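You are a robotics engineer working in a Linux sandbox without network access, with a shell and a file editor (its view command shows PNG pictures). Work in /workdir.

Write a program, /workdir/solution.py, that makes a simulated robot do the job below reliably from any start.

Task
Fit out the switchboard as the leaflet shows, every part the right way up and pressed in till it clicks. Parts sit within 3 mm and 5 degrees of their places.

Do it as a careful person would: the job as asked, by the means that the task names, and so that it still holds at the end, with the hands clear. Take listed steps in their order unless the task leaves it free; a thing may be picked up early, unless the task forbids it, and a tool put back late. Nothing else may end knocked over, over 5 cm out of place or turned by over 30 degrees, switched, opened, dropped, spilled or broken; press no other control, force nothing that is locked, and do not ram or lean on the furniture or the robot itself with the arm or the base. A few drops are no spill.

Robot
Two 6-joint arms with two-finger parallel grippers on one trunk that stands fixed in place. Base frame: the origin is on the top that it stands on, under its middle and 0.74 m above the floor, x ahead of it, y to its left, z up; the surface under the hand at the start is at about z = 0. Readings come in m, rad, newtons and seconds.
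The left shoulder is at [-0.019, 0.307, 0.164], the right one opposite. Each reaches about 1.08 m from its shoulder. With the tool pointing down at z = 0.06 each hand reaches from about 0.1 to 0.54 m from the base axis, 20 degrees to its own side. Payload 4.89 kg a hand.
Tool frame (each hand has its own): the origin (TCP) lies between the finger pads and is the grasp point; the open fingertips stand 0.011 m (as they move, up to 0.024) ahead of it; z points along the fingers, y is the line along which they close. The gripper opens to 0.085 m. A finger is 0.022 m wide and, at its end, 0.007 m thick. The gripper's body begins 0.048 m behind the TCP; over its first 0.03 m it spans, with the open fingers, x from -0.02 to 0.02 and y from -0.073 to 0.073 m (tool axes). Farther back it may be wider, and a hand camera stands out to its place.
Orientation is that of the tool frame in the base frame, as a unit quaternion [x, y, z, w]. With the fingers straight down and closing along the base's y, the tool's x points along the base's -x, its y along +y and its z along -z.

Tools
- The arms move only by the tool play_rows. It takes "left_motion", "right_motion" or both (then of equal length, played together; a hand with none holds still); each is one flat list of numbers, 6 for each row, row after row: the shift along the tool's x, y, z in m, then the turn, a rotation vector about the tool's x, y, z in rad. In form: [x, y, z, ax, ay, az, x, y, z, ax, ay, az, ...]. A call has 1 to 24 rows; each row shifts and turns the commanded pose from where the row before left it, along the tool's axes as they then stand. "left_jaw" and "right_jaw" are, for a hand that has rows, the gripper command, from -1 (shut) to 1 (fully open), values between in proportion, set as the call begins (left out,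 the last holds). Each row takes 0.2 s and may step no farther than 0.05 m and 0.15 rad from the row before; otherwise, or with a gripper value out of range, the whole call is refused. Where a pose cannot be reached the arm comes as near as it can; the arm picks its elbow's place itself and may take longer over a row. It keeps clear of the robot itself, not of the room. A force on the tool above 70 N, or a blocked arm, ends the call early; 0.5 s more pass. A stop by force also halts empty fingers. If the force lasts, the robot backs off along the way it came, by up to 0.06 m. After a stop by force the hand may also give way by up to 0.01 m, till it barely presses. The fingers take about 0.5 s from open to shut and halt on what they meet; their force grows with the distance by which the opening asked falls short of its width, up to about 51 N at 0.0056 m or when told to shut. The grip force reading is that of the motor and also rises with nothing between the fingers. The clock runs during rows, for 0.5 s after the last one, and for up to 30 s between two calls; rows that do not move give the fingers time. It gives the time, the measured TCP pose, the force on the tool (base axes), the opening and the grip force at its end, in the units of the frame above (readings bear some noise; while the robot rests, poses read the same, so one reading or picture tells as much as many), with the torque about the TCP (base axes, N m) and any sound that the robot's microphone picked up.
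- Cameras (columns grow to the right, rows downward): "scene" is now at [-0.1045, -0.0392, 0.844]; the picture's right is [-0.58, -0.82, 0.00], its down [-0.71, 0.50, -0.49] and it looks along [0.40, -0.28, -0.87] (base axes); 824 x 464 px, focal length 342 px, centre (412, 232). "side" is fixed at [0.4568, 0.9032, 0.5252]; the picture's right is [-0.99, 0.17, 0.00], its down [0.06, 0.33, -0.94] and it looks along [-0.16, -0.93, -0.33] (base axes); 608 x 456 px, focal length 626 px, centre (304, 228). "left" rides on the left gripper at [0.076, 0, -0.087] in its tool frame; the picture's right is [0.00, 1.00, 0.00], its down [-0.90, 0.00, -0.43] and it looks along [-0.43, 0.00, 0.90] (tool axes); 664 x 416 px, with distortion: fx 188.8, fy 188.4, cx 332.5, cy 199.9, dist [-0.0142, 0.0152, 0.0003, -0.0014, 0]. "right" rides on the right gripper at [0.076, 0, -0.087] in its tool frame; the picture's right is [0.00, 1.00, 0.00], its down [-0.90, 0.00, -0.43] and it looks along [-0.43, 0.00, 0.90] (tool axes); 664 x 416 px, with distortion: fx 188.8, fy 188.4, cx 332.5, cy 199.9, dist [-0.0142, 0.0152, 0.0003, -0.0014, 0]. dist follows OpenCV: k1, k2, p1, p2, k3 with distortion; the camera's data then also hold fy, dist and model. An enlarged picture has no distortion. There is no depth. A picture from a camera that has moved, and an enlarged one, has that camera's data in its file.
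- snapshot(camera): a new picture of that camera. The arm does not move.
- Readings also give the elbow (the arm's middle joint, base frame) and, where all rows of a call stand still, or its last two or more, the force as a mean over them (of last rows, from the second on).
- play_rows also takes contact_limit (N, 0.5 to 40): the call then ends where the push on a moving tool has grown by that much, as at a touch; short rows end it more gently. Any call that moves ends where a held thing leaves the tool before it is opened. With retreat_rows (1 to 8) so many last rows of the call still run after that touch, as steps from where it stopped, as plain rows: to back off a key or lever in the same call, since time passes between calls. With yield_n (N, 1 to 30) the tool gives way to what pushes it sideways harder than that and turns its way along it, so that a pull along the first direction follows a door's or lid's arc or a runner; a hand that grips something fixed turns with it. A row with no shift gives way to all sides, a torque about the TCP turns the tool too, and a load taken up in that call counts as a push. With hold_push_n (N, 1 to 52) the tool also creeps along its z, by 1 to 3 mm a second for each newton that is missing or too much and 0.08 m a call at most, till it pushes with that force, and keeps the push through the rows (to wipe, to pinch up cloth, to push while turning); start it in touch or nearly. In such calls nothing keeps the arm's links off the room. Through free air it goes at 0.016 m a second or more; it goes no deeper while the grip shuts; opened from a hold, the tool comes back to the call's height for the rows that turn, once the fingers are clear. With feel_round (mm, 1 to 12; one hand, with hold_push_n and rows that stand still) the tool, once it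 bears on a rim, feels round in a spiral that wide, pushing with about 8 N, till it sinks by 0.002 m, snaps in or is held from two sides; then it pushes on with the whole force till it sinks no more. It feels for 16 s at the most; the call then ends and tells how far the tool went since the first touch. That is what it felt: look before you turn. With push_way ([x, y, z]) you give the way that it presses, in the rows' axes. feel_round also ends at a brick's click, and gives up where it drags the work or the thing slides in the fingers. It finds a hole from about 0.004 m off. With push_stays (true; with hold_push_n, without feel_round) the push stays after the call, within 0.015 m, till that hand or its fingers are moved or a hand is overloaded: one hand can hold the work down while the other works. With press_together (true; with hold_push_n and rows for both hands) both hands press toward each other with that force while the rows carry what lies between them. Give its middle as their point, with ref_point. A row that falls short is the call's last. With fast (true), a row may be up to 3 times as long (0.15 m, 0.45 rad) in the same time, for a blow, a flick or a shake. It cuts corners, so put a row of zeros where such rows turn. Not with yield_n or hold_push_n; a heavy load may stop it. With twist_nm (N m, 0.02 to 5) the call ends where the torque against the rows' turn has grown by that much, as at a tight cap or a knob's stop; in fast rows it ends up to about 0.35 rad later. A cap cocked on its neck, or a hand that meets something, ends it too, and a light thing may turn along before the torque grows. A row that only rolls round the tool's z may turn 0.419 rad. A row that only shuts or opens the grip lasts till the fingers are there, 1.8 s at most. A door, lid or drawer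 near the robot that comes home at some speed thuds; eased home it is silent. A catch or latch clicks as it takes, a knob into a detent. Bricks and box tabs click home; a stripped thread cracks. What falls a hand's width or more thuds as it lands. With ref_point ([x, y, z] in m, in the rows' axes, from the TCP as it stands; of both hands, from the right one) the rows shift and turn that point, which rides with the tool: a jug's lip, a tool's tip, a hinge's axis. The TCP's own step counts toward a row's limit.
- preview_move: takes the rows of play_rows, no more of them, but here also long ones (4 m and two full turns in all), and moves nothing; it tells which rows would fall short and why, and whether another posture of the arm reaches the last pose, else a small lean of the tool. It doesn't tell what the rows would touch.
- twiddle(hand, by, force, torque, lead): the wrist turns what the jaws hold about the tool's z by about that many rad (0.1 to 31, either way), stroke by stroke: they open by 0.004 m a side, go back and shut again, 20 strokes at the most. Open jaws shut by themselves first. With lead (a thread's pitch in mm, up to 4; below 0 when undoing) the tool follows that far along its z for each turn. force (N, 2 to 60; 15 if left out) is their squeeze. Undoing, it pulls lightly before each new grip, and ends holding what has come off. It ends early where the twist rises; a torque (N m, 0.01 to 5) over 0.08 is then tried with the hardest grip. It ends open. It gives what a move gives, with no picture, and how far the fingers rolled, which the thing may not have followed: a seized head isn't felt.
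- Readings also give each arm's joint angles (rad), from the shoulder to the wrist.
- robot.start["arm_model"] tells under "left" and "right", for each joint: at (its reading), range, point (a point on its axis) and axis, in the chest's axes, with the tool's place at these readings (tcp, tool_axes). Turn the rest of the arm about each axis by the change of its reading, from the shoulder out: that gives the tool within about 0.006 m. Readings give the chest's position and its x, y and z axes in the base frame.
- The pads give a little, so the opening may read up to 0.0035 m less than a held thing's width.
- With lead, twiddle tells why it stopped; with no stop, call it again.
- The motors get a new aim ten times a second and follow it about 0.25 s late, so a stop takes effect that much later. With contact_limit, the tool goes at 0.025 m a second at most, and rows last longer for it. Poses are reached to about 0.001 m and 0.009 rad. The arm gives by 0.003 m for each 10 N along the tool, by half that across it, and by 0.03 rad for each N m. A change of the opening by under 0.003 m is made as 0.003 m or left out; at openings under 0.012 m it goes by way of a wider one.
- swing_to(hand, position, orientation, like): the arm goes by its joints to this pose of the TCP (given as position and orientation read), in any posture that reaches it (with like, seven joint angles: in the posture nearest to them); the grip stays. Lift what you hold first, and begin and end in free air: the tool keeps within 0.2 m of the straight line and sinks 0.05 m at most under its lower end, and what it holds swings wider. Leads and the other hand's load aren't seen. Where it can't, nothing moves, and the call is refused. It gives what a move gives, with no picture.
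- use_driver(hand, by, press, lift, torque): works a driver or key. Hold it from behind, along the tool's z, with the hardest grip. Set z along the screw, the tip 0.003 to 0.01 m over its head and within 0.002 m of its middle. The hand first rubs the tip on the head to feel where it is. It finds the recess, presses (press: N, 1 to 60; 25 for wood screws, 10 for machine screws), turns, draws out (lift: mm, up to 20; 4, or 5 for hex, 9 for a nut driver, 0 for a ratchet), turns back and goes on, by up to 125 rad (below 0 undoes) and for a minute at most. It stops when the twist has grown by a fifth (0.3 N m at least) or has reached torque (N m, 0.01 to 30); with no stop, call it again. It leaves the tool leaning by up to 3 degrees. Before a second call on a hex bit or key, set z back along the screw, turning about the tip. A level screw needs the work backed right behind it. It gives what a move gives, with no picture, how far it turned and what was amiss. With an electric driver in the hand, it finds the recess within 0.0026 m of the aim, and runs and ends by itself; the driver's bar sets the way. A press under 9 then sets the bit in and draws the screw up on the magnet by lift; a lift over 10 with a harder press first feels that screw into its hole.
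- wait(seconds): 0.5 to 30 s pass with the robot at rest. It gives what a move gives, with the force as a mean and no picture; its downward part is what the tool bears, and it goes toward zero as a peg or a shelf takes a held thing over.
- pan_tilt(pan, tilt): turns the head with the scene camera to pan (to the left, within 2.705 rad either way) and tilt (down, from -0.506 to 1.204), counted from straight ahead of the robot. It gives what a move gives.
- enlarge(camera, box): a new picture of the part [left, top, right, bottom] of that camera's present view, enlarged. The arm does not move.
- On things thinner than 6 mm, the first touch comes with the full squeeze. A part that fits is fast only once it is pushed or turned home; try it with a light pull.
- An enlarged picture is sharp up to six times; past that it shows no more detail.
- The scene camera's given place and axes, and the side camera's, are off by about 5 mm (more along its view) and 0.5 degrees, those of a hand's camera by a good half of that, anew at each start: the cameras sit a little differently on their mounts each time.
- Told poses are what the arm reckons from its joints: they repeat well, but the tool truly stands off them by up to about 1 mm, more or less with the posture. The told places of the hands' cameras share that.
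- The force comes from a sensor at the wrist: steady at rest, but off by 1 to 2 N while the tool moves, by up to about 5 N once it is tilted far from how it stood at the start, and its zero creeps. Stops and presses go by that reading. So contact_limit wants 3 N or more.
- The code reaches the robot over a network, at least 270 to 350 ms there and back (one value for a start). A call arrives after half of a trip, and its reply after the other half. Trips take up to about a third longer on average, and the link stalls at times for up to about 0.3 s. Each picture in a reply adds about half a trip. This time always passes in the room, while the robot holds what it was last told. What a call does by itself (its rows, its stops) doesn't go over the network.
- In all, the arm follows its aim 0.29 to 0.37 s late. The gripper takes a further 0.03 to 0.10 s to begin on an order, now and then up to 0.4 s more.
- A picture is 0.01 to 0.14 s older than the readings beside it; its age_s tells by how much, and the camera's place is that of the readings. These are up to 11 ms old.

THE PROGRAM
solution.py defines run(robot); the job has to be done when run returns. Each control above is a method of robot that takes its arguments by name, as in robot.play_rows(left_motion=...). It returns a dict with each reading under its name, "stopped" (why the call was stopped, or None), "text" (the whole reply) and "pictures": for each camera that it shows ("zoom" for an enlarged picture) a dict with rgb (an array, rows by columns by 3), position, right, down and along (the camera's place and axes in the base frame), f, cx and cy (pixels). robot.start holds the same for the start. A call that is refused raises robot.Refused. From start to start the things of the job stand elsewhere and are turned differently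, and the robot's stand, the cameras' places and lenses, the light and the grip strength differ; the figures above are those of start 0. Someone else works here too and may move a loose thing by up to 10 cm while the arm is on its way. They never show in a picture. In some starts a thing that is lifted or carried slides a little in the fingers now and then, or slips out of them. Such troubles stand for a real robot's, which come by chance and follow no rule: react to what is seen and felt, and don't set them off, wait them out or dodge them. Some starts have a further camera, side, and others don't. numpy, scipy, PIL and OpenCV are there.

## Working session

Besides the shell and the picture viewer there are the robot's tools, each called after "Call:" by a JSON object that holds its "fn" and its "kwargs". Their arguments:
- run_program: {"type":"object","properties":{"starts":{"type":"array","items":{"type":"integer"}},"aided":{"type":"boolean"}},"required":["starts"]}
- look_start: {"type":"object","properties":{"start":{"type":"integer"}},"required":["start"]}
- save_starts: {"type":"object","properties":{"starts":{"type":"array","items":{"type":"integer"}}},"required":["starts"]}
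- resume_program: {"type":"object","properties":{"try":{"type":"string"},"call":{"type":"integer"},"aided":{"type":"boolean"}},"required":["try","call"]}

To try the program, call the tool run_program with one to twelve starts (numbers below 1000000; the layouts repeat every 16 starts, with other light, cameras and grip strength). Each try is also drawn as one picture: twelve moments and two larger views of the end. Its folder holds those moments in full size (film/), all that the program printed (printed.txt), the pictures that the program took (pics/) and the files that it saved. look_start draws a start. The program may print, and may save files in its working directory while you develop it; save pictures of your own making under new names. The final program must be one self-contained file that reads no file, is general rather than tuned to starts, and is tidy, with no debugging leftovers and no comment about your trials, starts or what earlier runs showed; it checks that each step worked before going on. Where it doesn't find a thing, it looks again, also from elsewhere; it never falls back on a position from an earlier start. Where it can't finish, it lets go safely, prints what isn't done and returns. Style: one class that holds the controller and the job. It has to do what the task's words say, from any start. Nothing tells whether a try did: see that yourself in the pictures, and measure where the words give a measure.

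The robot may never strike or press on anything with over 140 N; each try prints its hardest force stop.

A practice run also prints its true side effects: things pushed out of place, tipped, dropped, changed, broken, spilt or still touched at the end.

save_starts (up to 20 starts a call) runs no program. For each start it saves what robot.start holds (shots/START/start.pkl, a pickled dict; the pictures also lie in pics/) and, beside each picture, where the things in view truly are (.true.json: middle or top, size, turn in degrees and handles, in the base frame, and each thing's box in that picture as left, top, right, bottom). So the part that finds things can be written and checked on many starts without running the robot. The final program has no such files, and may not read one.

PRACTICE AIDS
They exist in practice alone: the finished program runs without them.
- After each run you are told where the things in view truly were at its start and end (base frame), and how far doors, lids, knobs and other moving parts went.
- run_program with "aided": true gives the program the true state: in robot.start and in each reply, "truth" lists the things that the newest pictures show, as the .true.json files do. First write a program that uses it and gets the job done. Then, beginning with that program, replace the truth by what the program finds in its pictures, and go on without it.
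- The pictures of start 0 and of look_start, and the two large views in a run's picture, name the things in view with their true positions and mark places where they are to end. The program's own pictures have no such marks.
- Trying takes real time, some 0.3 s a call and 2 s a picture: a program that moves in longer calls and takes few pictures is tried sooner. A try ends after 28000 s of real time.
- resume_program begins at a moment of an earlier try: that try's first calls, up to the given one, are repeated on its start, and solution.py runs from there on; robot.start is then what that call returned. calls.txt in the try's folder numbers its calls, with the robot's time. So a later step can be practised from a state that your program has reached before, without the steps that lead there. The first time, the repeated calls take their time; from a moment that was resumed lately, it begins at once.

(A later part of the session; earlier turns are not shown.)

Call:
{"fn": "run_program", "kwargs": {"starts": [0,1,3,4,5,7,8,9], "aided": true}}

```text
start 0: the program ran to its end; ended at 32 s after 18 calls; force stops 0; side effects: none; picture: runs/006_start0/film.png
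truly, at the start (base frame, m): grid frame middle [0.339, -0.131, 0.007], turned -87.0 degrees; pilot lamp module middle [0.121, -0.626, 0.016], turned -66.0 degrees; rocker switch module middle [0.213, -0.243, 0.017], turned -90.0 degrees; rocker switch module middle [0.221, -0.738, 0.017], turned -107.0 degrees; rocker switch module middle [0.141, -0.127, 0.017], turned -95.0 degrees; bell push module middle [0.139, -0.085, 0.017], turned -80.0 degrees; fan regulator module middle [0.121, -0.007, 0.02], turned -86.0 degrees; dimmer module middle [0.167, 0.064, 0.02], turned -90.0 degrees; power switch module middle [0.202, -0.82, 0.017], turned -76.0 degrees; socket module middle [0.141, -0.744, 0.015], turned -120.0 degrees; rocker switch module middle [0.197, -0.628, 0.017], turned -63.0 degrees; rocker switch module middle [0.205, -0.089, 0.017], turned -114.0 degrees; charging port module middle [0.138, -0.194, 0.015], turned -74.0 degrees; power switch module middle [0.188, -0.684, 0.017], turned -95.0 degrees; socket module middle [0.283, -0.899, 0.015], turned -123.0 degrees; cover plate middle [0.344, -0.688, 0.006], turned -91.0 degrees
truly, at the end (base frame, m): grid frame middle [0.339, -0.131, 0.007], turned -87.0 degrees; pilot lamp module middle [0.121, -0.626, 0.016], turned -66.0 degrees; rocker switch module middle [0.213, -0.243, 0.017], turned -90.0 degrees; rocker switch module middle [0.221, -0.738, 0.017], turned -107.0 degrees; rocker switch module middle [0.141, -0.127, 0.017], turned -95.0 degrees; bell push module middle [0.139, -0.085, 0.017], turned -80.0 degrees; fan regulator module middle [0.121, -0.007, 0.02], turned -86.0 degrees; dimmer module middle [0.167, 0.064, 0.02], turned -90.0 degrees; power switch module middle [0.202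, -0.82, 0.017], turned -76.0 degrees; rocker switch module middle [0.197, -0.628, 0.017], turned -63.0 degrees; rocker switch module middle [0.205, -0.089, 0.017], turned -114.0 degrees; charging port module middle [0.138, -0.194, 0.015], turned -74.0 degrees; power switch module middle [0.188, -0.684, 0.017], turned -95.0 degrees; socket module middle [0.283, -0.899, 0.015], turned -123.0 degrees; cover plate middle [0.344, -0.688, 0.006], turned -91.0 degrees; fan knob middle [0.408, 0.087, 0.008], turned -97.0 degrees
move [ 0.5538 -0.0905  0.42  ] err mm [-0.3  0.2 -0.2] deg [-0.1146 -0.1146  0.    ] q [0.613, 0.574, 0.0, 0.628, 1.204, 1.571, 0.613] F [0.1, 0.2, 0.1] t 1.6
move [0.35 0.38 0.42] err mm [-1.3 -0.4  0.2] deg [0. 0. 0.] q [-0.34, -0.52, 0.0, 1.754, 1.234, 1.569, -0.34] F [-0.3, -0.1, 0.4] t 5.0
short [ 0.36 -0.44  0.27] [ 0.3389 -0.4412  0.3087] time: 10.9
left_position: [0.3491, 0.3798, 0.4205]
left_orientation: [0.0, 1.0, 0.0, 0.0]
left_ft_force: [0.4, -0.1, 0.2]
left_torque: [0.01, 0.03, 0.0]
left_opening: 0.0851
left_grasp_force: 0.0
left
short [ 0.29 -0.46  0.26] [ 0.2683 -0.4599  0.3121] time: 14.7
left_position: [0.3491, 0.3798, 0.4205]
left_orientation: [0.0, 1.0, 0.0, 0.0]
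left_ft_force: [0.4, -0.1, -0.1]
left_torque: [0.01, 0.04, 0.01]
left_opening: 0.0851
left_grasp_force: 0.2
le
short [ 0.29 -0.68  0.26] [ 0.2675 -0.6805  0.3125] time: 17.4
left_position: [0.3492, 0.3795, 0.4205]
left_orientation: [0.0, 1.0, 0.0, 0.0]
left_ft_force: [0.6, -0.3, 0.4]
left_torque: [0.05, 0.07, 0.0]
left_opening: 0.0851
left_grasp_force: 0.1
left
short [ 0.29 -0.88  0.26] [ 0.2685 -0.8791  0.3135] time: 20.6
left_position: [0.3491, 0.3798, 0.4205]
left_orientation: [0.0, 1.0, 0.0, 0.0]
left_ft_force: [0.0, -0.3, 0.0]
left_torque: [0.04, 0.0, -0.01]
left_opening: 0.0851
left_grasp_force: 0.0
lef
short [ 0.29 -0.28  0.26] [ 0.2692 -0.2802  0.3118] time: 26.6
left_position: [0.3491, 0.3798, 0.4205]
left_orientation: [0.0, 1.0, 0.0, 0.0]
left_ft_force: [-0.2, 0.1, -0.4]
left_torque: [0.0, -0.03, 0.01]
left_opening: 0.0851
left_grasp_force: 0.1
le
short [ 0.29 -0.1   0.26] [ 0.2689 -0.0996  0.3113] time: 29.0
left_position: [0.3491, 0.3799, 0.4205]
left_orientation: [0.0, 1.0, 0.0, 0.0]
left_ft_force: [0.2, 0.0, -0.2]
left_torque: [0.02, 0.04, 0.01]
left_opening: 0.0851
left_grasp_force: 0.0
lef
short [0.29 0.06 0.26] [0.2688 0.0602 0.3112] time: 31.1
left_position: [0.3491, 0.3799, 0.4205]
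left_orientation: [0.0, 1.0, 0.0, 0.0]
left_ft_force: [0.3, 0.0, -0.1]
left_torque: [0.02, 0.05, 0.01]
left_opening: 0.0851
left_grasp_force: 0.1
lef

start 1: the program ran to its end; ended at 33 s after 18 calls; force stops 0; side effects: none; picture: runs/006_start1/film.png
truly, at the start (base frame, m): grid frame middle [0.328, -0.124, 0.007], turned -93.0 degrees; pilot lamp module middle [0.11, -0.586, 0.016], turned -99.0 degrees; rocker switch module middle [0.205, -0.233, 0.017], turned -103.0 degrees; rocker switch module middle [0.114, -0.695, 0.017], turned -97.0 degrees; rocker switch module middle [0.12, -0.11, 0.017], turned -115.0 degrees; bell push module middle [0.141, -0.03, 0.017], turned -90.0 degrees; fan regulator module middle [0.091, 0.028, 0.02], turned -86.0 degrees; dimmer module middle [0.229, 0.058, 0.02], turned -87.0 degrees; power switch module middle [0.293, -0.838, 0.017], turned -74.0 degrees; socket module middle [0.085, -0.806, 0.015], turned -123.0 degrees; rocker switch module middle [0.175, -0.585, 0.017], turned -76.0 degrees; rocker switch module middle [0.196, -0.143, 0.017], turned -81.0 degrees; charging port module middle [0.134, -0.209, 0.015], turned -60.0 degrees; power switch module middle [0.183, -0.693, 0.017], turned -88.0 degrees; socket module middle [0.197, -0.859, 0.015], turned -113.0 degrees; cover plate middle [0.346, -0.672, 0.006], turned -89.0 degrees
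truly, at the end (base frame, m): grid frame middle [0.328, -0.124, 0.007], turned -93.0 degrees; pilot lamp module middle [0.11, -0.586, 0.016], turned -99.0 degrees; rocker switch module middle [0.205, -0.233, 0.017], turned -103.0 degrees; rocker switch module middle [0.114, -0.695, 0.017], turned -97.0 degrees; rocker switch module middle [0.12, -0.11, 0.017], turned -115.0 degrees; bell push module middle [0.141, -0.03, 0.017], turned -90.0 degrees; fan regulator module middle [0.091, 0.028, 0.02], turned -86.0 degrees; dimmer module middle [0.229, 0.058, 0.02], turned -87.0 degrees; power switch module middle [0.293, -0.838, 0.017], turned -74.0 degrees; socket module middle [0.085, -0.806, 0.015], turned -123.0 degrees; rocker switch module middle [0.175, -0.585, 0.017], turned -76.0 degrees; rocker switch module middle [0.196, -0.143, 0.017], turned -81.0 degrees; charging port module middle [0.134, -0.209, 0.015], turned -60.0 degrees; power switch module middle [0.183, -0.693, 0.017], turned -88.0 degrees; socket module middle [0.197, -0.859, 0.015], turned -113.0 degrees; cover plate middle [0.346, -0.672, 0.006], turned -89.0 degrees
move [ 0.3845 -0.0549  0.42  ] err mm [-0.3  0.4 -0.4] deg [-0.1147 -0.1145  0.    ] q [0.737, 0.176, 0.0, 1.19, 1.368, 1.571, 0.735] F [0.2, -0.2, -0.1] t 1.4
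move [0.35 0.38 0.42] err mm [-0.2 -1.2  0.6] deg [ 0.0001  0.1146 -0.0001] q [-0.337, -0.517, 0.0, 1.752, 1.234, 1.569, -0.337] F [-0.2, 0.0, -0.2] t 4.5
short [ 0.36 -0.44  0.27] [ 0.3381 -0.4405  0.3087] time: 10.9
left_position: [0.3499, 0.3792, 0.4208]
left_orientation: [0.001, 1.0, 0.0, 0.0]
left_ft_force: [-0.2, -0.4, -0.3]
left_torque: [0.04, -0.02, 0.0]
left_opening: 0.0853
left_grasp_force: 0.0
short [ 0.29 -0.46  0.26] [ 0.2679 -0.4603  0.3119] time: 14.8
left_position: [0.3499, 0.3792, 0.4207]
left_orientation: [0.001, 1.0, 0.0, 0.0]
left_ft_force: [-0.2, -0.5, -0.1]
left_torque: [0.07, -0.03, 0.0]
left_opening: 0.0853
left_grasp_force: 0.1
short [ 0.29 -0.68  0.26] [ 0.2678 -0.6801  0.3126] time: 17.7
left_position: [0.35, 0.3789, 0.4207]
left_orientation: [0.001, 1.0, 0.0, 0.0]
left_ft_force: [-0.1, -0.3, -0.4]
left_torque: [0.03, 0.0, 0.01]
left_opening: 0.0853
left_grasp_force: 0.1
le
short [ 0.29 -0.88  0.26] [ 0.2689 -0.8796  0.3125] time: 21.0
left_position: [0.3499, 0.3792, 0.4207]
left_orientation: [0.001, 1.0, 0.0, 0.0]
left_ft_force: [0.0, -0.7, -0.3]
left_torque: [0.08, 0.01, 0.0]
left_opening: 0.0853
left_grasp_force: 0.2
l
short [ 0.29 -0.28  0.26] [ 0.268  -0.2806  0.3117] time: 27.3
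left_position: [0.3498, 0.3793, 0.4208]
left_orientation: [0.0, 1.0, 0.0, 0.0]
left_ft_force: [0.1, -0.4, -0.2]
left_torque: [0.05, 0.02, 0.0]
left_opening: 0.0853
left_grasp_force: 0.1
lef
short [ 0.29 -0.1   0.26] [ 0.2673 -0.0999  0.311 ] time: 29.9
left_position: [0.3499, 0.3794, 0.4209]
left_orientation: [0.001, 1.0, 0.0, 0.0]
left_ft_force: [0.0, -0.1, 0.0]
left_torque: [0.01, 0.01, 0.0]
left_opening: 0.0853
left_grasp_force: 0.0
le
short [0.29 0.06 0.26] [0.2673 0.0598 0.3113] time: 32.1
left_position: [0.3499, 0.3794, 0.4209]
left_orientation: [0.001, 1.0, 0.0, 0.0]
left_ft_force: [0.3, -0.2, -0.1]
left_torque: [0.01, 0.06, 0.01]
left_opening: 0.0853
left_grasp_force: 0.0

start 3: the program ran to its end; ended at 31 s after 18 calls; force stops 0; side effects: none; picture: runs/006_start3/film.png
truly, at the start (base frame, m): grid frame middle [0.325, -0.11, 0.007], turned -88.0 degrees; pilot lamp module middle [0.115, -0.646, 0.016], turned -103.0 degrees; rocker switch module middle [0.143, -0.324, 0.017], turned -90.0 degrees; rocker switch module middle [0.174, -0.741, 0.017], turned -71.0 degrees; rocker switch module middle [0.174, -0.122, 0.017], turned -103.0 degrees; bell push module middle [0.142, -0.012, 0.017], turned -77.0 degrees; fan regulator module middle [0.089, 0.051, 0.02], turned -107.0 degrees; dimmer module middle [0.255, 0.107, 0.02], turned -112.0 degrees; power switch module middle [0.204, -0.795, 0.017], turned -85.0 degrees; socket module middle [0.131, -0.832, 0.015], turned -123.0 degrees; rocker switch module middle [0.203, -0.615, 0.017], turned -53.0 degrees; rocker switch module middle [0.099, -0.172, 0.017], turned -66.0 degrees; charging port module middle [0.144, -0.24, 0.015], turned -72.0 degrees; power switch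 module middle [0.12, -0.573, 0.017], turned -107.0 degrees; socket module middle [0.245, -0.869, 0.015], turned -84.0 degrees; cover plate middle [0.338, -0.682, 0.006], turned -88.0 degrees
truly, at the end (base frame, m): grid frame middle [0.325, -0.11, 0.007], turned -88.0 degrees; pilot lamp module middle [0.115, -0.646, 0.016], turned -103.0 degrees; rocker switch module middle [0.143, -0.324, 0.017], turned -90.0 degrees; rocker switch module middle [0.174, -0.741, 0.017], turned -71.0 degrees; rocker switch module middle [0.174, -0.122, 0.017], turned -103.0 degrees; bell push module middle [0.142, -0.012, 0.017], turned -77.0 degrees; fan regulator module middle [0.089, 0.051, 0.02], turned -107.0 degrees; dimmer module middle [0.255, 0.107, 0.02], turned -112.0 degrees; power switch module middle [0.204, -0.795, 0.017], turned -85.0 degrees; socket module middle [0.131, -0.832, 0.015], turned -123.0 degrees; rocker switch module middle [0.203, -0.615, 0.017], turned -53.0 degrees; rocker switch module middle [0.099, -0.172, 0.017], turned -66.0 degrees; charging port module middle [0.144, -0.24, 0.015], turned -72.0 degrees; power switch module middle [0.12, -0.573, 0.017], turned -107.0 degrees; socket module middle [0.245, -0.869, 0.015], turned -84.0 degrees; cover plate middle [0.338, -0.682, 0.006], turned -88.0 degrees
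move [ 0.3845 -0.0536  0.42  ] err mm [-0.4  0.2 -0.2] deg [0. 0. 0.] q [0.735, 0.173, 0.0, 1.194, 1.37, 1.569, 0.733] F [-0.2, 0.9, -0.7] t 1.3
move [0.35 0.38 0.42] err mm [-0.5 -0.7  0.6] deg [0. 0. 0.] q [-0.339, -0.518, 0.0, 1.752, 1.234, 1.567, -0.34] F [0.4, 0.0, -0.1] t 4.5
short [ 0.36 -0.44  0.27] [ 0.3385 -0.4401  0.3092] time: 10.8
left_position: [0.3497, 0.3794, 0.4207]
left_orientation: [0.001, 1.0, 0.0, 0.0]
left_ft_force: [0.3, 0.0, 0.2]
left_torque: [0.0, 0.02, 0.0]
left_opening: 0.0851
left_grasp_force: 0.1
left
short [ 0.29 -0.46  0.26] [ 0.267  -0.4599  0.3126] time: 14.7
left_position: [0.3497, 0.3793, 0.4207]
left_orientation: [0.001, 1.0, 0.0, 0.0]
left_ft_force: [0.4, 0.2, 0.1]
left_torque: [-0.03, 0.05, -0.01]
left_opening: 0.0851
left_grasp_force: 0.1

short [ 0.29 -0.68  0.26] [ 0.2669 -0.6803  0.3129] time: 17.4
left_position: [0.3497, 0.3792, 0.4207]
left_orientation: [0.001, 1.0, 0.0, 0.0]
left_ft_force: [0.3, 0.1, 0.4]
left_torque: [-0.01, 0.01, 0.0]
left_opening: 0.0851
left_grasp_force: 0.0
le
short [ 0.29 -0.88  0.26] [ 0.2663 -0.8799  0.3127] time: 20.2
left_position: [0.3498, 0.3792, 0.4207]
left_orientation: [0.001, 1.0, 0.0, 0.0]
left_ft_force: [0.1, 0.2, 0.2]
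left_torque: [-0.03, -0.01, -0.01]
left_opening: 0.0851
left_grasp_force: 0.2
short [ 0.29 -0.28  0.26] [ 0.2674 -0.2799  0.3129] time: 25.5
left_position: [0.3497, 0.3793, 0.4207]
left_orientation: [0.001, 1.0, 0.0, 0.0]
left_ft_force: [0.2, -0.1, -0.1]
left_torque: [0.01, 0.01, -0.01]
left_opening: 0.0851
left_grasp_force: 0.1
short [ 0.29 -0.1   0.26] [ 0.2683 -0.1     0.3128] time: 28.1
left_position: [0.3497, 0.3794, 0.4207]
left_orientation: [0.001, 1.0, 0.0, 0.0]
left_ft_force: [0.3, -0.2, -0.3]
left_torque: [0.03, 0.01, -0.01]
left_opening: 0.0851
left_grasp_force: 0.1
short [0.29 0.06 0.26] [0.2686 0.0605 0.3129] time: 30.5
left_position: [0.3497, 0.3795, 0.4207]
left_orientation: [0.001, 1.0, 0.0, 0.0]
left_ft_force: [0.3, 0.1, -0.1]
left_torque: [-0.02, 0.02, 0.0]
left_opening: 0.0851
left_grasp_force: 0.1
l

start 4: the program ran to its end; ended at 30 s after 18 calls; force stops 0; side effects: none; picture: runs/006_start4/film.png
truly, at the start (base frame, m): grid frame middle [0.334, -0.214, 0.007], turned -85.0 degrees; pilot lamp module middle [0.093, -0.681, 0.016], turned -98.0 degrees; rocker switch module middle [0.205, -0.283, 0.017], turned -75.0 degrees; rocker switch module middle [0.131, -0.775, 0.017], turned -102.0 degrees; rocker switch module middle [0.151, -0.212, 0.017], turned -112.0 degrees; bell push module middle [0.114, -0.125, 0.017], turned -52.0 degrees; fan regulator module middle [0.134, -0.023, 0.02], turned -108.0 degrees; dimmer module middle [0.242, -0.019, 0.02], turned -57.0 degrees; power switch module middle [0.229, -0.832, 0.017], turned -98.0 degrees; socket module middle [0.076, -0.856, 0.015], turned -84.0 degrees; rocker switch module middle [0.167, -0.672, 0.017], turned -56.0 degrees; rocker switch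 module middle [0.212, -0.14, 0.017], turned -110.0 degrees; charging port module middle [0.116, -0.292, 0.015], turned -85.0 degrees; power switch module middle [0.258, -0.759, 0.017], turned -102.0 degrees; socket module middle [0.279, -0.889, 0.015], turned -100.0 degrees; cover plate middle [0.423, -0.781, 0.006], turned -86.0 degrees
truly, at the end (base frame, m): grid frame middle [0.334, -0.214, 0.007], turned -85.0 degrees; pilot lamp module middle [0.093, -0.681, 0.016], turned -98.0 degrees; rocker switch module middle [0.205, -0.283, 0.017], turned -75.0 degrees; rocker switch module middle [0.131, -0.775, 0.017], turned -102.0 degrees; rocker switch module middle [0.151, -0.212, 0.017], turned -112.0 degrees; bell push module middle [0.114, -0.125, 0.017], turned -52.0 degrees; fan regulator module middle [0.134, -0.023, 0.02], turned -108.0 degrees; dimmer module middle [0.242, -0.019, 0.02], turned -57.0 degrees; power switch module middle [0.229, -0.832, 0.017], turned -98.0 degrees; socket module middle [0.076, -0.856, 0.015], turned -84.0 degrees; rocker switch module middle [0.167, -0.672, 0.017], turned -56.0 degrees; rocker switch module middle [0.212, -0.14, 0.017], turned -110.0 degrees; charging port module middle [0.116, -0.292, 0.015], turned -85.0 degrees; power switch module middle [0.258, -0.759, 0.017], turned -102.0 degrees; socket module middle [0.279, -0.889, 0.015], turned -100.0 degrees; cover plate middle [0.423, -0.781, 0.006], turned -86.0 degrees
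move [ 0.4741 -0.0053  0.42  ] err mm [-0.1 -0.1 -0.1] deg [0. 0. 0.] q [0.571, 0.225, 0.0, 1.133, 1.358, 1.571, 0.571] F [-0.1, -0.9, -1.2] t 1.4
move [0.35 0.38 0.42] err mm [-0.6 -0.3 -0.5] deg [-0.2293 -0.1144 -0.0002] q [-0.342, -0.522, 0.0, 1.758, 1.237, 1.567, -0.344] F [0.4, -0.8, -0.3] t 4.2
short [ 0.36 -0.44  0.27] [ 0.3388 -0.4402  0.309 ] time: 10.6
left_position: [0.3496, 0.38, 0.4197]
left_orientation: [0.001, 1.0, 0.0, 0.001]
left_ft_force: [0.2, -0.5, -0.3]
left_torque: [0.08, 0.03, 0.01]
left_opening: 0.0852
left_grasp_force: 0.1

short [ 0.29 -0.46  0.26] [ 0.2682 -0.46    0.3128] time: 14.4
left_position: [0.3496, 0.38, 0.4197]
left_orientation: [0.001, 1.0, 0.0, 0.0]
left_ft_force: [-0.1, -0.5, -0.7]
left_torque: [0.08, -0.01, 0.01]
left_opening: 0.0852
left_grasp_force: 0.0

short [ 0.29 -0.68  0.26] [ 0.2681 -0.68    0.3126] time: 16.9
left_position: [0.3497, 0.3799, 0.4197]
left_orientation: [0.001, 1.0, 0.0, 0.001]
left_ft_force: [0.4, -0.6, -0.6]
left_torque: [0.1, 0.06, 0.01]
left_opening: 0.0852
left_grasp_force: 0.1
short [ 0.29 -0.88  0.26] [ 0.268  -0.88    0.3131] time: 19.3
left_position: [0.3497, 0.3798, 0.4197]
left_orientation: [0.001, 1.0, 0.0, 0.001]
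left_ft_force: [0.1, -0.6, -0.9]
left_torque: [0.1, 0.02, 0.01]
left_opening: 0.0852
left_grasp_force: 0.1
short [ 0.29 -0.28  0.26] [ 0.2683 -0.2804  0.3122] time: 24.5
left_position: [0.3496, 0.38, 0.4197]
left_orientation: [0.001, 1.0, 0.0, 0.0]
left_ft_force: [0.1, -0.7, -0.6]
left_torque: [0.11, 0.02, 0.0]
left_opening: 0.0852
left_grasp_force: 0.0
lef
short [ 0.29 -0.1   0.26] [ 0.2684 -0.1005  0.312 ] time: 26.8
left_position: [0.3496, 0.38, 0.4197]
left_orientation: [0.001, 1.0, 0.001, 0.0]
left_ft_force: [0.2, -0.7, -0.6]
left_torque: [0.1, 0.03, 0.0]
left_opening: 0.0852
left_grasp_force: 0.0
le
short [0.29 0.06 0.26] [0.2691 0.0599 0.312 ] time: 29.0
left_position: [0.3496, 0.3801, 0.4197]
left_orientation: [0.001, 1.0, 0.001, 0.0]
left_ft_force: [0.2, -0.8, -0.5]
left_torque: [0.13, 0.03, 0.01]
left_opening: 0.0852
left_grasp_force: 0.

start 5: the program ran to its end; ended at 31 s after 18 calls; force stops 0; side effects: none; picture: runs/006_start5/film.png
truly, at the start (base frame, m): grid frame middle [0.342, -0.123, 0.007], turned -83.0 degrees; pilot lamp module middle [0.149, -0.649, 0.016], turned -95.0 degrees; rocker switch module middle [0.165, -0.332, 0.017], turned -84.0 degrees; rocker switch module middle [0.118, -0.756, 0.017], turned -98.0 degrees; rocker switch module middle [0.082, -0.12, 0.017], turned -61.0 degrees; bell push module middle [0.18, -0.003, 0.017], turned -90.0 degrees; fan regulator module middle [0.141, 0.066, 0.02], turned -111.0 degrees; dimmer module middle [0.279, 0.05, 0.02], turned -90.0 degrees; power switch module middle [0.193, -0.792, 0.017], turned -109.0 degrees; socket module middle [0.215, -0.904, 0.015], turned -75.0 degrees; rocker switch module middle [0.088, -0.557, 0.017], turned -56.0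 degrees; rocker switch module middle [0.16, -0.14, 0.017], turned -104.0 degrees; charging port module middle [0.132, -0.209, 0.015], turned -113.0 degrees; power switch module middle [0.203, -0.725, 0.017], turned -107.0 degrees; socket module middle [0.294, -0.898, 0.015], turned -92.0 degrees; cover plate middle [0.349, -0.679, 0.006], turned -82.0 degrees
truly, at the end (base frame, m): grid frame middle [0.342, -0.123, 0.007], turned -83.0 degrees; pilot lamp module middle [0.149, -0.649, 0.016], turned -95.0 degrees; rocker switch module middle [0.165, -0.332, 0.017], turned -84.0 degrees; rocker switch module middle [0.118, -0.756, 0.017], turned -98.0 degrees; rocker switch module middle [0.082, -0.12, 0.017], turned -61.0 degrees; bell push module middle [0.18, -0.003, 0.017], turned -90.0 degrees; fan regulator module middle [0.141, 0.066, 0.02], turned -111.0 degrees; dimmer module middle [0.279, 0.05, 0.02], turned -90.0 degrees; rocker switch module middle [0.088, -0.557, 0.017], turned -56.0 degrees; rocker switch module middle [0.16, -0.14, 0.017], turned -104.0 degrees; charging port module middle [0.132, -0.209, 0.015], turned -113.0 degrees; cover plate middle [0.349, -0.679, 0.006], turned -82.0 degrees; fan knob middle [0.368, 0.04, 0.008], turned -75.0 degrees; dimmer knob middle [0.487, -0.767, 0.008], turned -62.0 degrees; night light middle [0.387, -0.442, 0.034], turned -90.0 degrees; phone adaptor middle [0.387, -0.358, 0.035], turned -90.0 degrees
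move [ 0.4752 -0.0111  0.42  ] err mm [ 0.1 -0.1  0.3] deg [-0.1146 -0.0001 -0.0001] q [0.579, 0.237, 0.0, 1.114, 1.354, 1.571, 0.579] F [0.1, -0.5, -0.2] t 1.5
move [0.35 0.38 0.42] err mm [-0.2 -1.1  0.6] deg [-0.1146 -0.0001 -0.0001] q [-0.339, -0.518, 0.0, 1.752, 1.236, 1.567, -0.337] F [-0.2, -0.4, 0.6] t 4.5
short [ 0.36 -0.44  0.27] [ 0.3396 -0.4404  0.3085] time: 11.3
left_position: [0.35, 0.3794, 0.4209]
left_orientation: [-0.001, 1.0, 0.0, 0.001]
left_ft_force: [-0.2, -0.3, -0.2]
left_torque: [0.07, -0.04, -0.01]
left_opening: 0.0853
left_grasp_force: 
short [ 0.29 -0.46  0.26] [ 0.2688 -0.4608  0.3115] time: 15.2
left_position: [0.35, 0.3793, 0.4209]
left_orientation: [-0.001, 1.0, 0.0, 0.0]
left_ft_force: [-0.3, -0.6, 0.1]
left_torque: [0.1, -0.05, -0.01]
left_opening: 0.0853
left_grasp_force: 0.1

short [ 0.29 -0.68  0.26] [ 0.2682 -0.6804  0.3118] time: 18.0
left_position: [0.3501, 0.3793, 0.4209]
left_orientation: [-0.001, 1.0, 0.0, 0.0]
left_ft_force: [-0.3, -0.4, -0.1]
left_torque: [0.08, -0.03, -0.02]
left_opening: 0.0853
left_grasp_force: 
short [ 0.29 -0.88  0.26] [ 0.2682 -0.8804  0.3111] time: 20.5
left_position: [0.3501, 0.3792, 0.4209]
left_orientation: [-0.001, 1.0, 0.0, 0.0]
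left_ft_force: [-0.2, -0.2, 0.1]
left_torque: [0.06, -0.04, -0.01]
left_opening: 0.0853
left_grasp_force: 0
short [ 0.29 -0.28  0.26] [ 0.2686 -0.2801  0.3112] time: 25.9
left_position: [0.35, 0.3794, 0.4209]
left_orientation: [-0.001, 1.0, 0.0, 0.0]
left_ft_force: [-0.3, -0.4, 0.2]
left_torque: [0.07, -0.05, -0.02]
left_opening: 0.0853
left_grasp_force: 0.0
short [ 0.29 -0.1   0.26] [ 0.2684 -0.1003  0.3107] time: 28.4
left_position: [0.3502, 0.3797, 0.4208]
left_orientation: [-0.001, 1.0, 0.0, 0.0]
left_ft_force: [-0.4, -0.6, -0.2]
left_torque: [0.1, -0.06, -0.02]
left_opening: 0.0853
left_grasp_force: 0
short [0.29 0.06 0.26] [0.269  0.0595 0.3107] time: 30.7
left_position: [0.3502, 0.3798, 0.4208]
left_orientation: [-0.001, 1.0, 0.0, 0.0]
left_ft_force: [-0.3, -0.5, 0.1]
left_torque: [0.09, -0.05, -0.02]
left_opening: 0.0853
left_grasp_force: 0

start 7: the program ran to its end; ended at 32 s after 18 calls; force stops 0; side effects: none; picture: runs/006_start7/film.png
truly, at the start (base frame, m): grid frame middle [0.357, -0.164, 0.007], turned -77.0 degrees; pilot lamp module middle [0.119, -0.636, 0.016], turned -95.0 degrees; rocker switch module middle [0.209, -0.228, 0.017], turned -119.0 degrees; rocker switch module middle [0.148, -0.777, 0.017], turned -107.0 degrees; rocker switch module middle [0.144, -0.166, 0.017], turned -97.0 degrees; bell push module middle [0.194, -0.063, 0.017], turned -87.0 degrees; fan regulator module middle [0.096, -0.042, 0.02], turned -57.0 degrees; dimmer module middle [0.198, -0.004, 0.02], turned -81.0 degrees; power switch module middle [0.156, -0.862, 0.017], turned -110.0 degrees; socket module middle [0.163, -0.919, 0.015], turned -91.0 degrees; rocker switch module middle [0.099, -0.54, 0.017], turned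 -80.0 degrees; rocker switch module middle [0.188, -0.118, 0.017], turned -85.0 degrees; charging port module middle [0.121, -0.222, 0.015], turned -110.0 degrees; power switch module middle [0.24, -0.723, 0.017], turned -67.0 degrees; socket module middle [0.275, -0.955, 0.015], turned -64.0 degrees; cover plate middle [0.368, -0.736, 0.006], turned -86.0 degrees
truly, at the end (base frame, m): grid frame middle [0.357, -0.164, 0.007], turned -77.0 degrees; pilot lamp module middle [0.119, -0.636, 0.016], turned -95.0 degrees; rocker switch module middle [0.209, -0.228, 0.017], turned -119.0 degrees; rocker switch module middle [0.144, -0.166, 0.017], turned -97.0 degrees; bell push module middle [0.194, -0.063, 0.017], turned -87.0 degrees; fan regulator module middle [0.096, -0.042, 0.02], turned -57.0 degrees; dimmer module middle [0.198, -0.004, 0.02], turned -81.0 degrees; power switch module middle [0.156, -0.862, 0.017], turned -110.0 degrees; socket module middle [0.163, -0.919, 0.015], turned -91.0 degrees; rocker switch module middle [0.099, -0.54, 0.017], turned -80.0 degrees; rocker switch module middle [0.188, -0.118, 0.017], turned -85.0 degrees; charging port module middle [0.121, -0.222, 0.015], turned -110.0 degrees; power switch module middle [0.24, -0.723, 0.017], turned -67.0 degrees; socket module middle [0.275, -0.955, 0.015], turned -64.0 degrees; cover plate middle [0.368, -0.736, 0.006], turned -86.0 degrees; fan knob middle [0.263, 0.015, 0.008], turned -73.0 degrees
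move [ 0.553  -0.0957  0.42  ] err mm [-0.8  0.6 -0.1] deg [0. 0. 0.] q [0.62, 0.586, 0.0, 0.609, 1.196, 1.571, 0.618] F [-0.3, 0.2, -0.5] t 1.6
move [0.35 0.38 0.42] err mm [ 0.4 -0.4  0.3] deg [-0.1146  0.0001 -0.    ] q [-0.339, -0.517, 0.0, 1.754, 1.236, 1.569, -0.34] F [0.7, 0.0, 0.0] t 5.2
short [ 0.36 -0.44  0.27] [ 0.3384 -0.4399  0.3088] time: 11.8
left_position: [0.3507, 0.3798, 0.4206]
left_orientation: [0.001, 1.0, 0.0, 0.0]
left_ft_force: [0.7, -0.1, -0.6]
left_torque: [0.03, 0.11, 0.0]
left_opening: 0.0853
left_grasp_force: 0.1
l
short [ 0.29 -0.46  0.26] [ 0.2679 -0.4598  0.3123] time: 15.7
left_position: [0.3507, 0.3797, 0.4206]
left_orientation: [0.001, 1.0, 0.0, 0.0]
left_ft_force: [0.7, 0.0, -0.6]
left_torque: [0.01, 0.1, -0.01]
left_opening: 0.0853
left_grasp_force: 0.1
l
short [ 0.29 -0.68  0.26] [ 0.2683 -0.6801  0.3124] time: 18.4
left_position: [0.3508, 0.3796, 0.4206]
left_orientation: [0.001, 1.0, -0.001, 0.0]
left_ft_force: [0.7, -0.1, -0.5]
left_torque: [0.03, 0.1, -0.01]
left_opening: 0.0853
left_grasp_force: 0
short [ 0.29 -0.88  0.26] [ 0.2678 -0.8799  0.313 ] time: 21.0
left_position: [0.3508, 0.3796, 0.4206]
left_orientation: [0.001, 1.0, -0.001, 0.0]
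left_ft_force: [0.7, -0.3, -0.5]
left_torque: [0.04, 0.1, -0.01]
left_opening: 0.0853
left_grasp_force: 0
short [ 0.29 -0.28  0.26] [ 0.2678 -0.28    0.3118] time: 26.3
left_position: [0.3507, 0.3797, 0.4206]
left_orientation: [0.001, 1.0, 0.0, 0.0]
left_ft_force: [0.7, 0.1, -0.4]
left_torque: [0.0, 0.1, 0.0]
left_opening: 0.0853
left_grasp_force: 0.2
left
short [ 0.29 -0.1   0.26] [ 0.2678 -0.0995  0.3117] time: 28.8
left_position: [0.3507, 0.3798, 0.4206]
left_orientation: [0.001, 1.0, 0.0, 0.0]
left_ft_force: [0.7, 0.2, -0.7]
left_torque: [-0.03, 0.11, -0.01]
left_opening: 0.0853
left_grasp_force: 0.1
short [0.29 0.06 0.26] [0.2683 0.0603 0.3115] time: 31.2
left_position: [0.3507, 0.3798, 0.4206]
left_orientation: [0.001, 1.0, 0.0, 0.0]
left_ft_force: [0.7, 0.2, -0.7]
left_torque: [-0.02, 0.1, 0.01]
left_opening: 0.0853
left_grasp_force: 0.0
l

start 8: the program ran to its end; ended at 31 s after 18 calls; force stops 0; side effects: none; picture: runs/006_start8/film.png
truly, at the start (base frame, m): grid frame middle [0.362, -0.216, 0.007], turned -91.0 degrees; pilot lamp module middle [0.224, -0.735, 0.016], turned -124.0 degrees; rocker switch module middle [0.159, -0.317, 0.017], turned -76.0 degrees; rocker switch module middle [0.094, -0.716, 0.017], turned -89.0 degrees; rocker switch module middle [0.222, -0.246, 0.017], turned -103.0 degrees; bell push module middle [0.201, -0.079, 0.017], turned -111.0 degrees; fan regulator module middle [0.073, -0.16, 0.02], turned -118.0 degrees; dimmer module middle [0.182, -0.008, 0.02], turned -124.0 degrees; power switch module middle [0.123, -0.9, 0.017], turned -64.0 degrees; socket module middle [0.214, -0.949, 0.015], turned -102.0 degrees; rocker switch module middle [0.161, -0.664, 0.017], turned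 -75.0 degrees; rocker switch module middle [0.179, -0.153, 0.017], turned -104.0 degrees; charging port module middle [0.136, -0.24, 0.015], turned -99.0 degrees; power switch module middle [0.174, -0.799, 0.017], turned -82.0 degrees; socket module middle [0.284, -0.966, 0.015], turned -95.0 degrees; cover plate middle [0.343, -0.785, 0.006], turned -90.0 degrees
truly, at the end (base frame, m): grid frame middle [0.362, -0.216, 0.007], turned -91.0 degrees; pilot lamp module middle [0.224, -0.735, 0.016], turned -124.0 degrees; rocker switch module middle [0.159, -0.317, 0.017], turned -76.0 degrees; rocker switch module middle [0.094, -0.716, 0.017], turned -89.0 degrees; rocker switch module middle [0.222, -0.246, 0.017], turned -103.0 degrees; bell push module middle [0.201, -0.079, 0.017], turned -111.0 degrees; fan regulator module middle [0.073, -0.16, 0.02], turned -118.0 degrees; dimmer module middle [0.182, -0.008, 0.02], turned -124.0 degrees; power switch module middle [0.123, -0.9, 0.017], turned -64.0 degrees; socket module middle [0.214, -0.949, 0.015], turned -102.0 degrees; rocker switch module middle [0.161, -0.664, 0.017], turned -75.0 degrees; rocker switch module middle [0.179, -0.153, 0.017], turned -104.0 degrees; charging port module middle [0.136, -0.24, 0.015], turned -99.0 degrees; power switch module middle [0.174, -0.799, 0.017], turned -82.0 degrees; socket module middle [0.284, -0.966, 0.015], turned -95.0 degrees; cover plate middle [0.343, -0.785, 0.006], turned -90.0 degrees
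move [ 0.4733 -0.0384  0.42  ] err mm [0.  0.4 0.7] deg [-0.1146 -0.1146  0.    ] q [0.618, 0.288, 0.0, 1.049, 1.339, 1.571, 0.618] F [-0.3, 0.3, -0.6] t 1.6
move [0.35 0.38 0.42] err mm [-0.4 -0.7 -0.5] deg [ 0.      0.1146 -0.0001] q [-0.339, -0.518, 0.0, 1.756, 1.237, 1.569, -0.339] F [0.4, -0.3, -0.2] t 4.7
short [ 0.36 -0.44  0.27] [ 0.339  -0.4405  0.3091] time: 11.2
left_position: [0.35, 0.3795, 0.4198]
left_orientation: [0.0, 1.0, 0.0, 0.0]
left_ft_force: [-0.2, -0.1, -0.4]
left_torque: [0.02, -0.03, 0.0]
left_opening: 0.0852
left_grasp_force: 0.2
lef
short [ 0.29 -0.46  0.26] [ 0.268  -0.4605  0.3126] time: 15.1
left_position: [0.3499, 0.3794, 0.4198]
left_orientation: [0.0, 1.0, 0.0, 0.0]
left_ft_force: [0.0, -0.2, -0.5]
left_torque: [0.03, 0.0, -0.01]
left_opening: 0.0852
left_grasp_force: 0.0
le
short [ 0.29 -0.68  0.26] [ 0.2676 -0.6806  0.3131] time: 17.8
left_position: [0.3499, 0.3794, 0.4198]
left_orientation: [0.0, 1.0, 0.0, 0.0]
left_ft_force: [-0.1, -0.5, -0.3]
left_torque: [0.06, -0.01, 0.0]
left_opening: 0.0852
left_grasp_force: 0.0
l
short [ 0.29 -0.88  0.26] [ 0.2679 -0.8802  0.3134] time: 20.3
left_position: [0.35, 0.3793, 0.4198]
left_orientation: [0.0, 1.0, 0.0, 0.0]
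left_ft_force: [-0.2, -0.3, -0.3]
left_torque: [0.04, -0.03, 0.01]
left_opening: 0.0852
left_grasp_force: 0.0
le
short [ 0.29 -0.28  0.26] [ 0.2686 -0.2801  0.3119] time: 25.5
left_position: [0.3499, 0.3794, 0.4198]
left_orientation: [0.0, 1.0, 0.0, 0.0]
left_ft_force: [0.0, -0.4, -0.2]
left_torque: [0.06, -0.01, 0.0]
left_opening: 0.0852
left_grasp_force: 0.2
le
short [ 0.29 -0.1   0.26] [ 0.2681 -0.1003  0.3114] time: 27.9
left_position: [0.3499, 0.3795, 0.4198]
left_orientation: [0.0, 1.0, 0.0, 0.0]
left_ft_force: [-0.1, -0.3, -0.2]
left_torque: [0.04, -0.03, 0.0]
left_opening: 0.0852
left_grasp_force: 0.1
l
short [0.29 0.06 0.26] [0.2685 0.06   0.3116] time: 30.2
left_position: [0.3498, 0.3797, 0.4198]
left_orientation: [0.0, 1.0, 0.0, 0.0]
left_ft_force: [0.1, -0.3, -0.2]
left_torque: [0.03, 0.01, -0.02]
left_opening: 0.0852
left_grasp_force: 0.0
l

start 9: the program ran to its end; ended at 31 s after 18 calls; force stops 0; side effects: none; picture: runs/006_start9/film.png
truly, at the start (base frame, m): grid frame middle [0.33, -0.228, 0.007], turned -93.0 degrees; pilot lamp module middle [0.112, -0.68, 0.016], turned -92.0 degrees; rocker switch module middle [0.208, -0.334, 0.017], turned -69.0 degrees; rocker switch module middle [0.12, -0.806, 0.017], turned -93.0 degrees; rocker switch module middle [0.211, -0.231, 0.017], turned -116.0 degrees; bell push module middle [0.149, -0.122, 0.017], turned -88.0 degrees; fan regulator module middle [0.163, -0.029, 0.02], turned -112.0 degrees; dimmer module middle [0.244, 0.004, 0.02], turned -104.0 degrees; power switch module middle [0.193, -0.931, 0.017], turned -119.0 degrees; socket module middle [0.076, -0.93, 0.015], turned -122.0 degrees; rocker switch module middle [0.123, -0.581, 0.017], turned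 -111.0 degrees; rocker switch module middle [0.172, -0.175, 0.017], turned -63.0 degrees; charging port module middle [0.107, -0.266, 0.015], turned -92.0 degrees; power switch module middle [0.178, -0.732, 0.017], turned -120.0 degrees; socket module middle [0.199, -0.994, 0.015], turned -87.0 degrees; cover plate middle [0.335, -0.788, 0.006], turned -92.0 degrees
truly, at the end (base frame, m): grid frame middle [0.33, -0.228, 0.007], turned -93.0 degrees; rocker switch module middle [0.208, -0.334, 0.017], turned -69.0 degrees; rocker switch module middle [0.12, -0.806, 0.017], turned -93.0 degrees; rocker switch module middle [0.211, -0.231, 0.017], turned -116.0 degrees; bell push module middle [0.149, -0.122, 0.017], turned -88.0 degrees; fan regulator module middle [0.163, -0.029, 0.02], turned -112.0 degrees; dimmer module middle [0.244, 0.004, 0.02], turned -104.0 degrees; power switch module middle [0.193, -0.931, 0.017], turned -119.0 degrees; socket module middle [0.076, -0.93, 0.015], turned -122.0 degrees; rocker switch module middle [0.123, -0.581, 0.017], turned -111.0 degrees; rocker switch module middle [0.172, -0.175, 0.017], turned -63.0 degrees; charging port module middle [0.107, -0.266, 0.015], turned -92.0 degrees; power switch module middle [0.178, -0.732, 0.017], turned -120.0 degrees; socket module middle [0.199, -0.994, 0.015], turned -87.0 degrees; cover plate middle [0.335, -0.788, 0.006], turned -92.0 degrees; fan knob middle [0.407, -0.057, 0.008], turned -109.0 degrees
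move [ 0.3883 -0.0073  0.42  ] err mm [-0.5  0.3  0. ] deg [0. 0. 0.] q [0.665, 0.086, 0.0, 1.295, 1.381, 1.571, 0.665] F [0.2, -0.1, -0.7] t 1.2
move [0.35 0.38 0.42] err mm [ 0.2  0.  -0.2] deg [-0.3438  0.      0.    ] q [-0.342, -0.517, 0.0, 1.754, 1.236, 1.566, -0.342] F [0.2, -0.4, -0.3] t 4.0
short [ 0.36 -0.44  0.27] [ 0.3384 -0.4402  0.3096] time: 10.8
left_position: [0.3503, 0.3799, 0.4198]
left_orientation: [0.0, 1.0, 0.0, 0.0]
left_ft_force: [0.1, -0.1, -0.3]
left_torque: [0.02, 0.0, -0.01]
left_opening: 0.0851
left_grasp_force: 0.0
le
short [ 0.29 -0.46  0.26] [ 0.2679 -0.4603  0.3129] time: 14.7
left_position: [0.3502, 0.3799, 0.4198]
left_orientation: [0.0, 1.0, 0.0, 0.0]
left_ft_force: [0.1, -0.3, -0.1]
left_torque: [0.03, 0.01, -0.01]
left_opening: 0.0851
left_grasp_force: 0.2
l
short [ 0.29 -0.68  0.26] [ 0.2674 -0.6803  0.3129] time: 17.3
left_position: [0.3503, 0.3798, 0.4198]
left_orientation: [0.0, 1.0, 0.0, 0.0]
left_ft_force: [0.2, -0.2, -0.2]
left_torque: [0.03, 0.01, -0.01]
left_opening: 0.0851
left_grasp_force: 0.1
l
short [ 0.29 -0.88  0.26] [ 0.2676 -0.88    0.3133] time: 19.9
left_position: [0.3503, 0.3798, 0.4198]
left_orientation: [0.0, 1.0, 0.0, 0.0]
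left_ft_force: [0.1, -0.3, -0.2]
left_torque: [0.04, 0.01, -0.01]
left_opening: 0.0851
left_grasp_force: 0.1
l
short [ 0.29 -0.28  0.26] [ 0.2674 -0.2807  0.3127] time: 25.2
left_position: [0.3502, 0.3799, 0.4198]
left_orientation: [0.0, 1.0, 0.0, 0.0]
left_ft_force: [0.0, -0.6, -0.3]
left_torque: [0.07, -0.01, -0.01]
left_opening: 0.0851
left_grasp_force: 0.0

short [ 0.29 -0.1   0.26] [ 0.2673 -0.1001  0.312 ] time: 27.8
left_position: [0.3502, 0.38, 0.4198]
left_orientation: [0.0, 1.0, 0.0, 0.0]
left_ft_force: [-0.4, -0.5, -0.1]
left_torque: [0.06, -0.07, -0.02]
left_opening: 0.0851
left_grasp_force: 0.1
l
short [0.29 0.06 0.26] [0.268  0.06   0.3124] time: 30.0
left_position: [0.3502, 0.38, 0.4198]
left_orientation: [0.0, 1.0, 0.0, 0.0]
left_ft_force: [0.0, -0.2, -0.3]
left_torque: [0.03, 0.0, 0.0]
left_opening: 0.0851
left_grasp_force: 0.0
left_j
```

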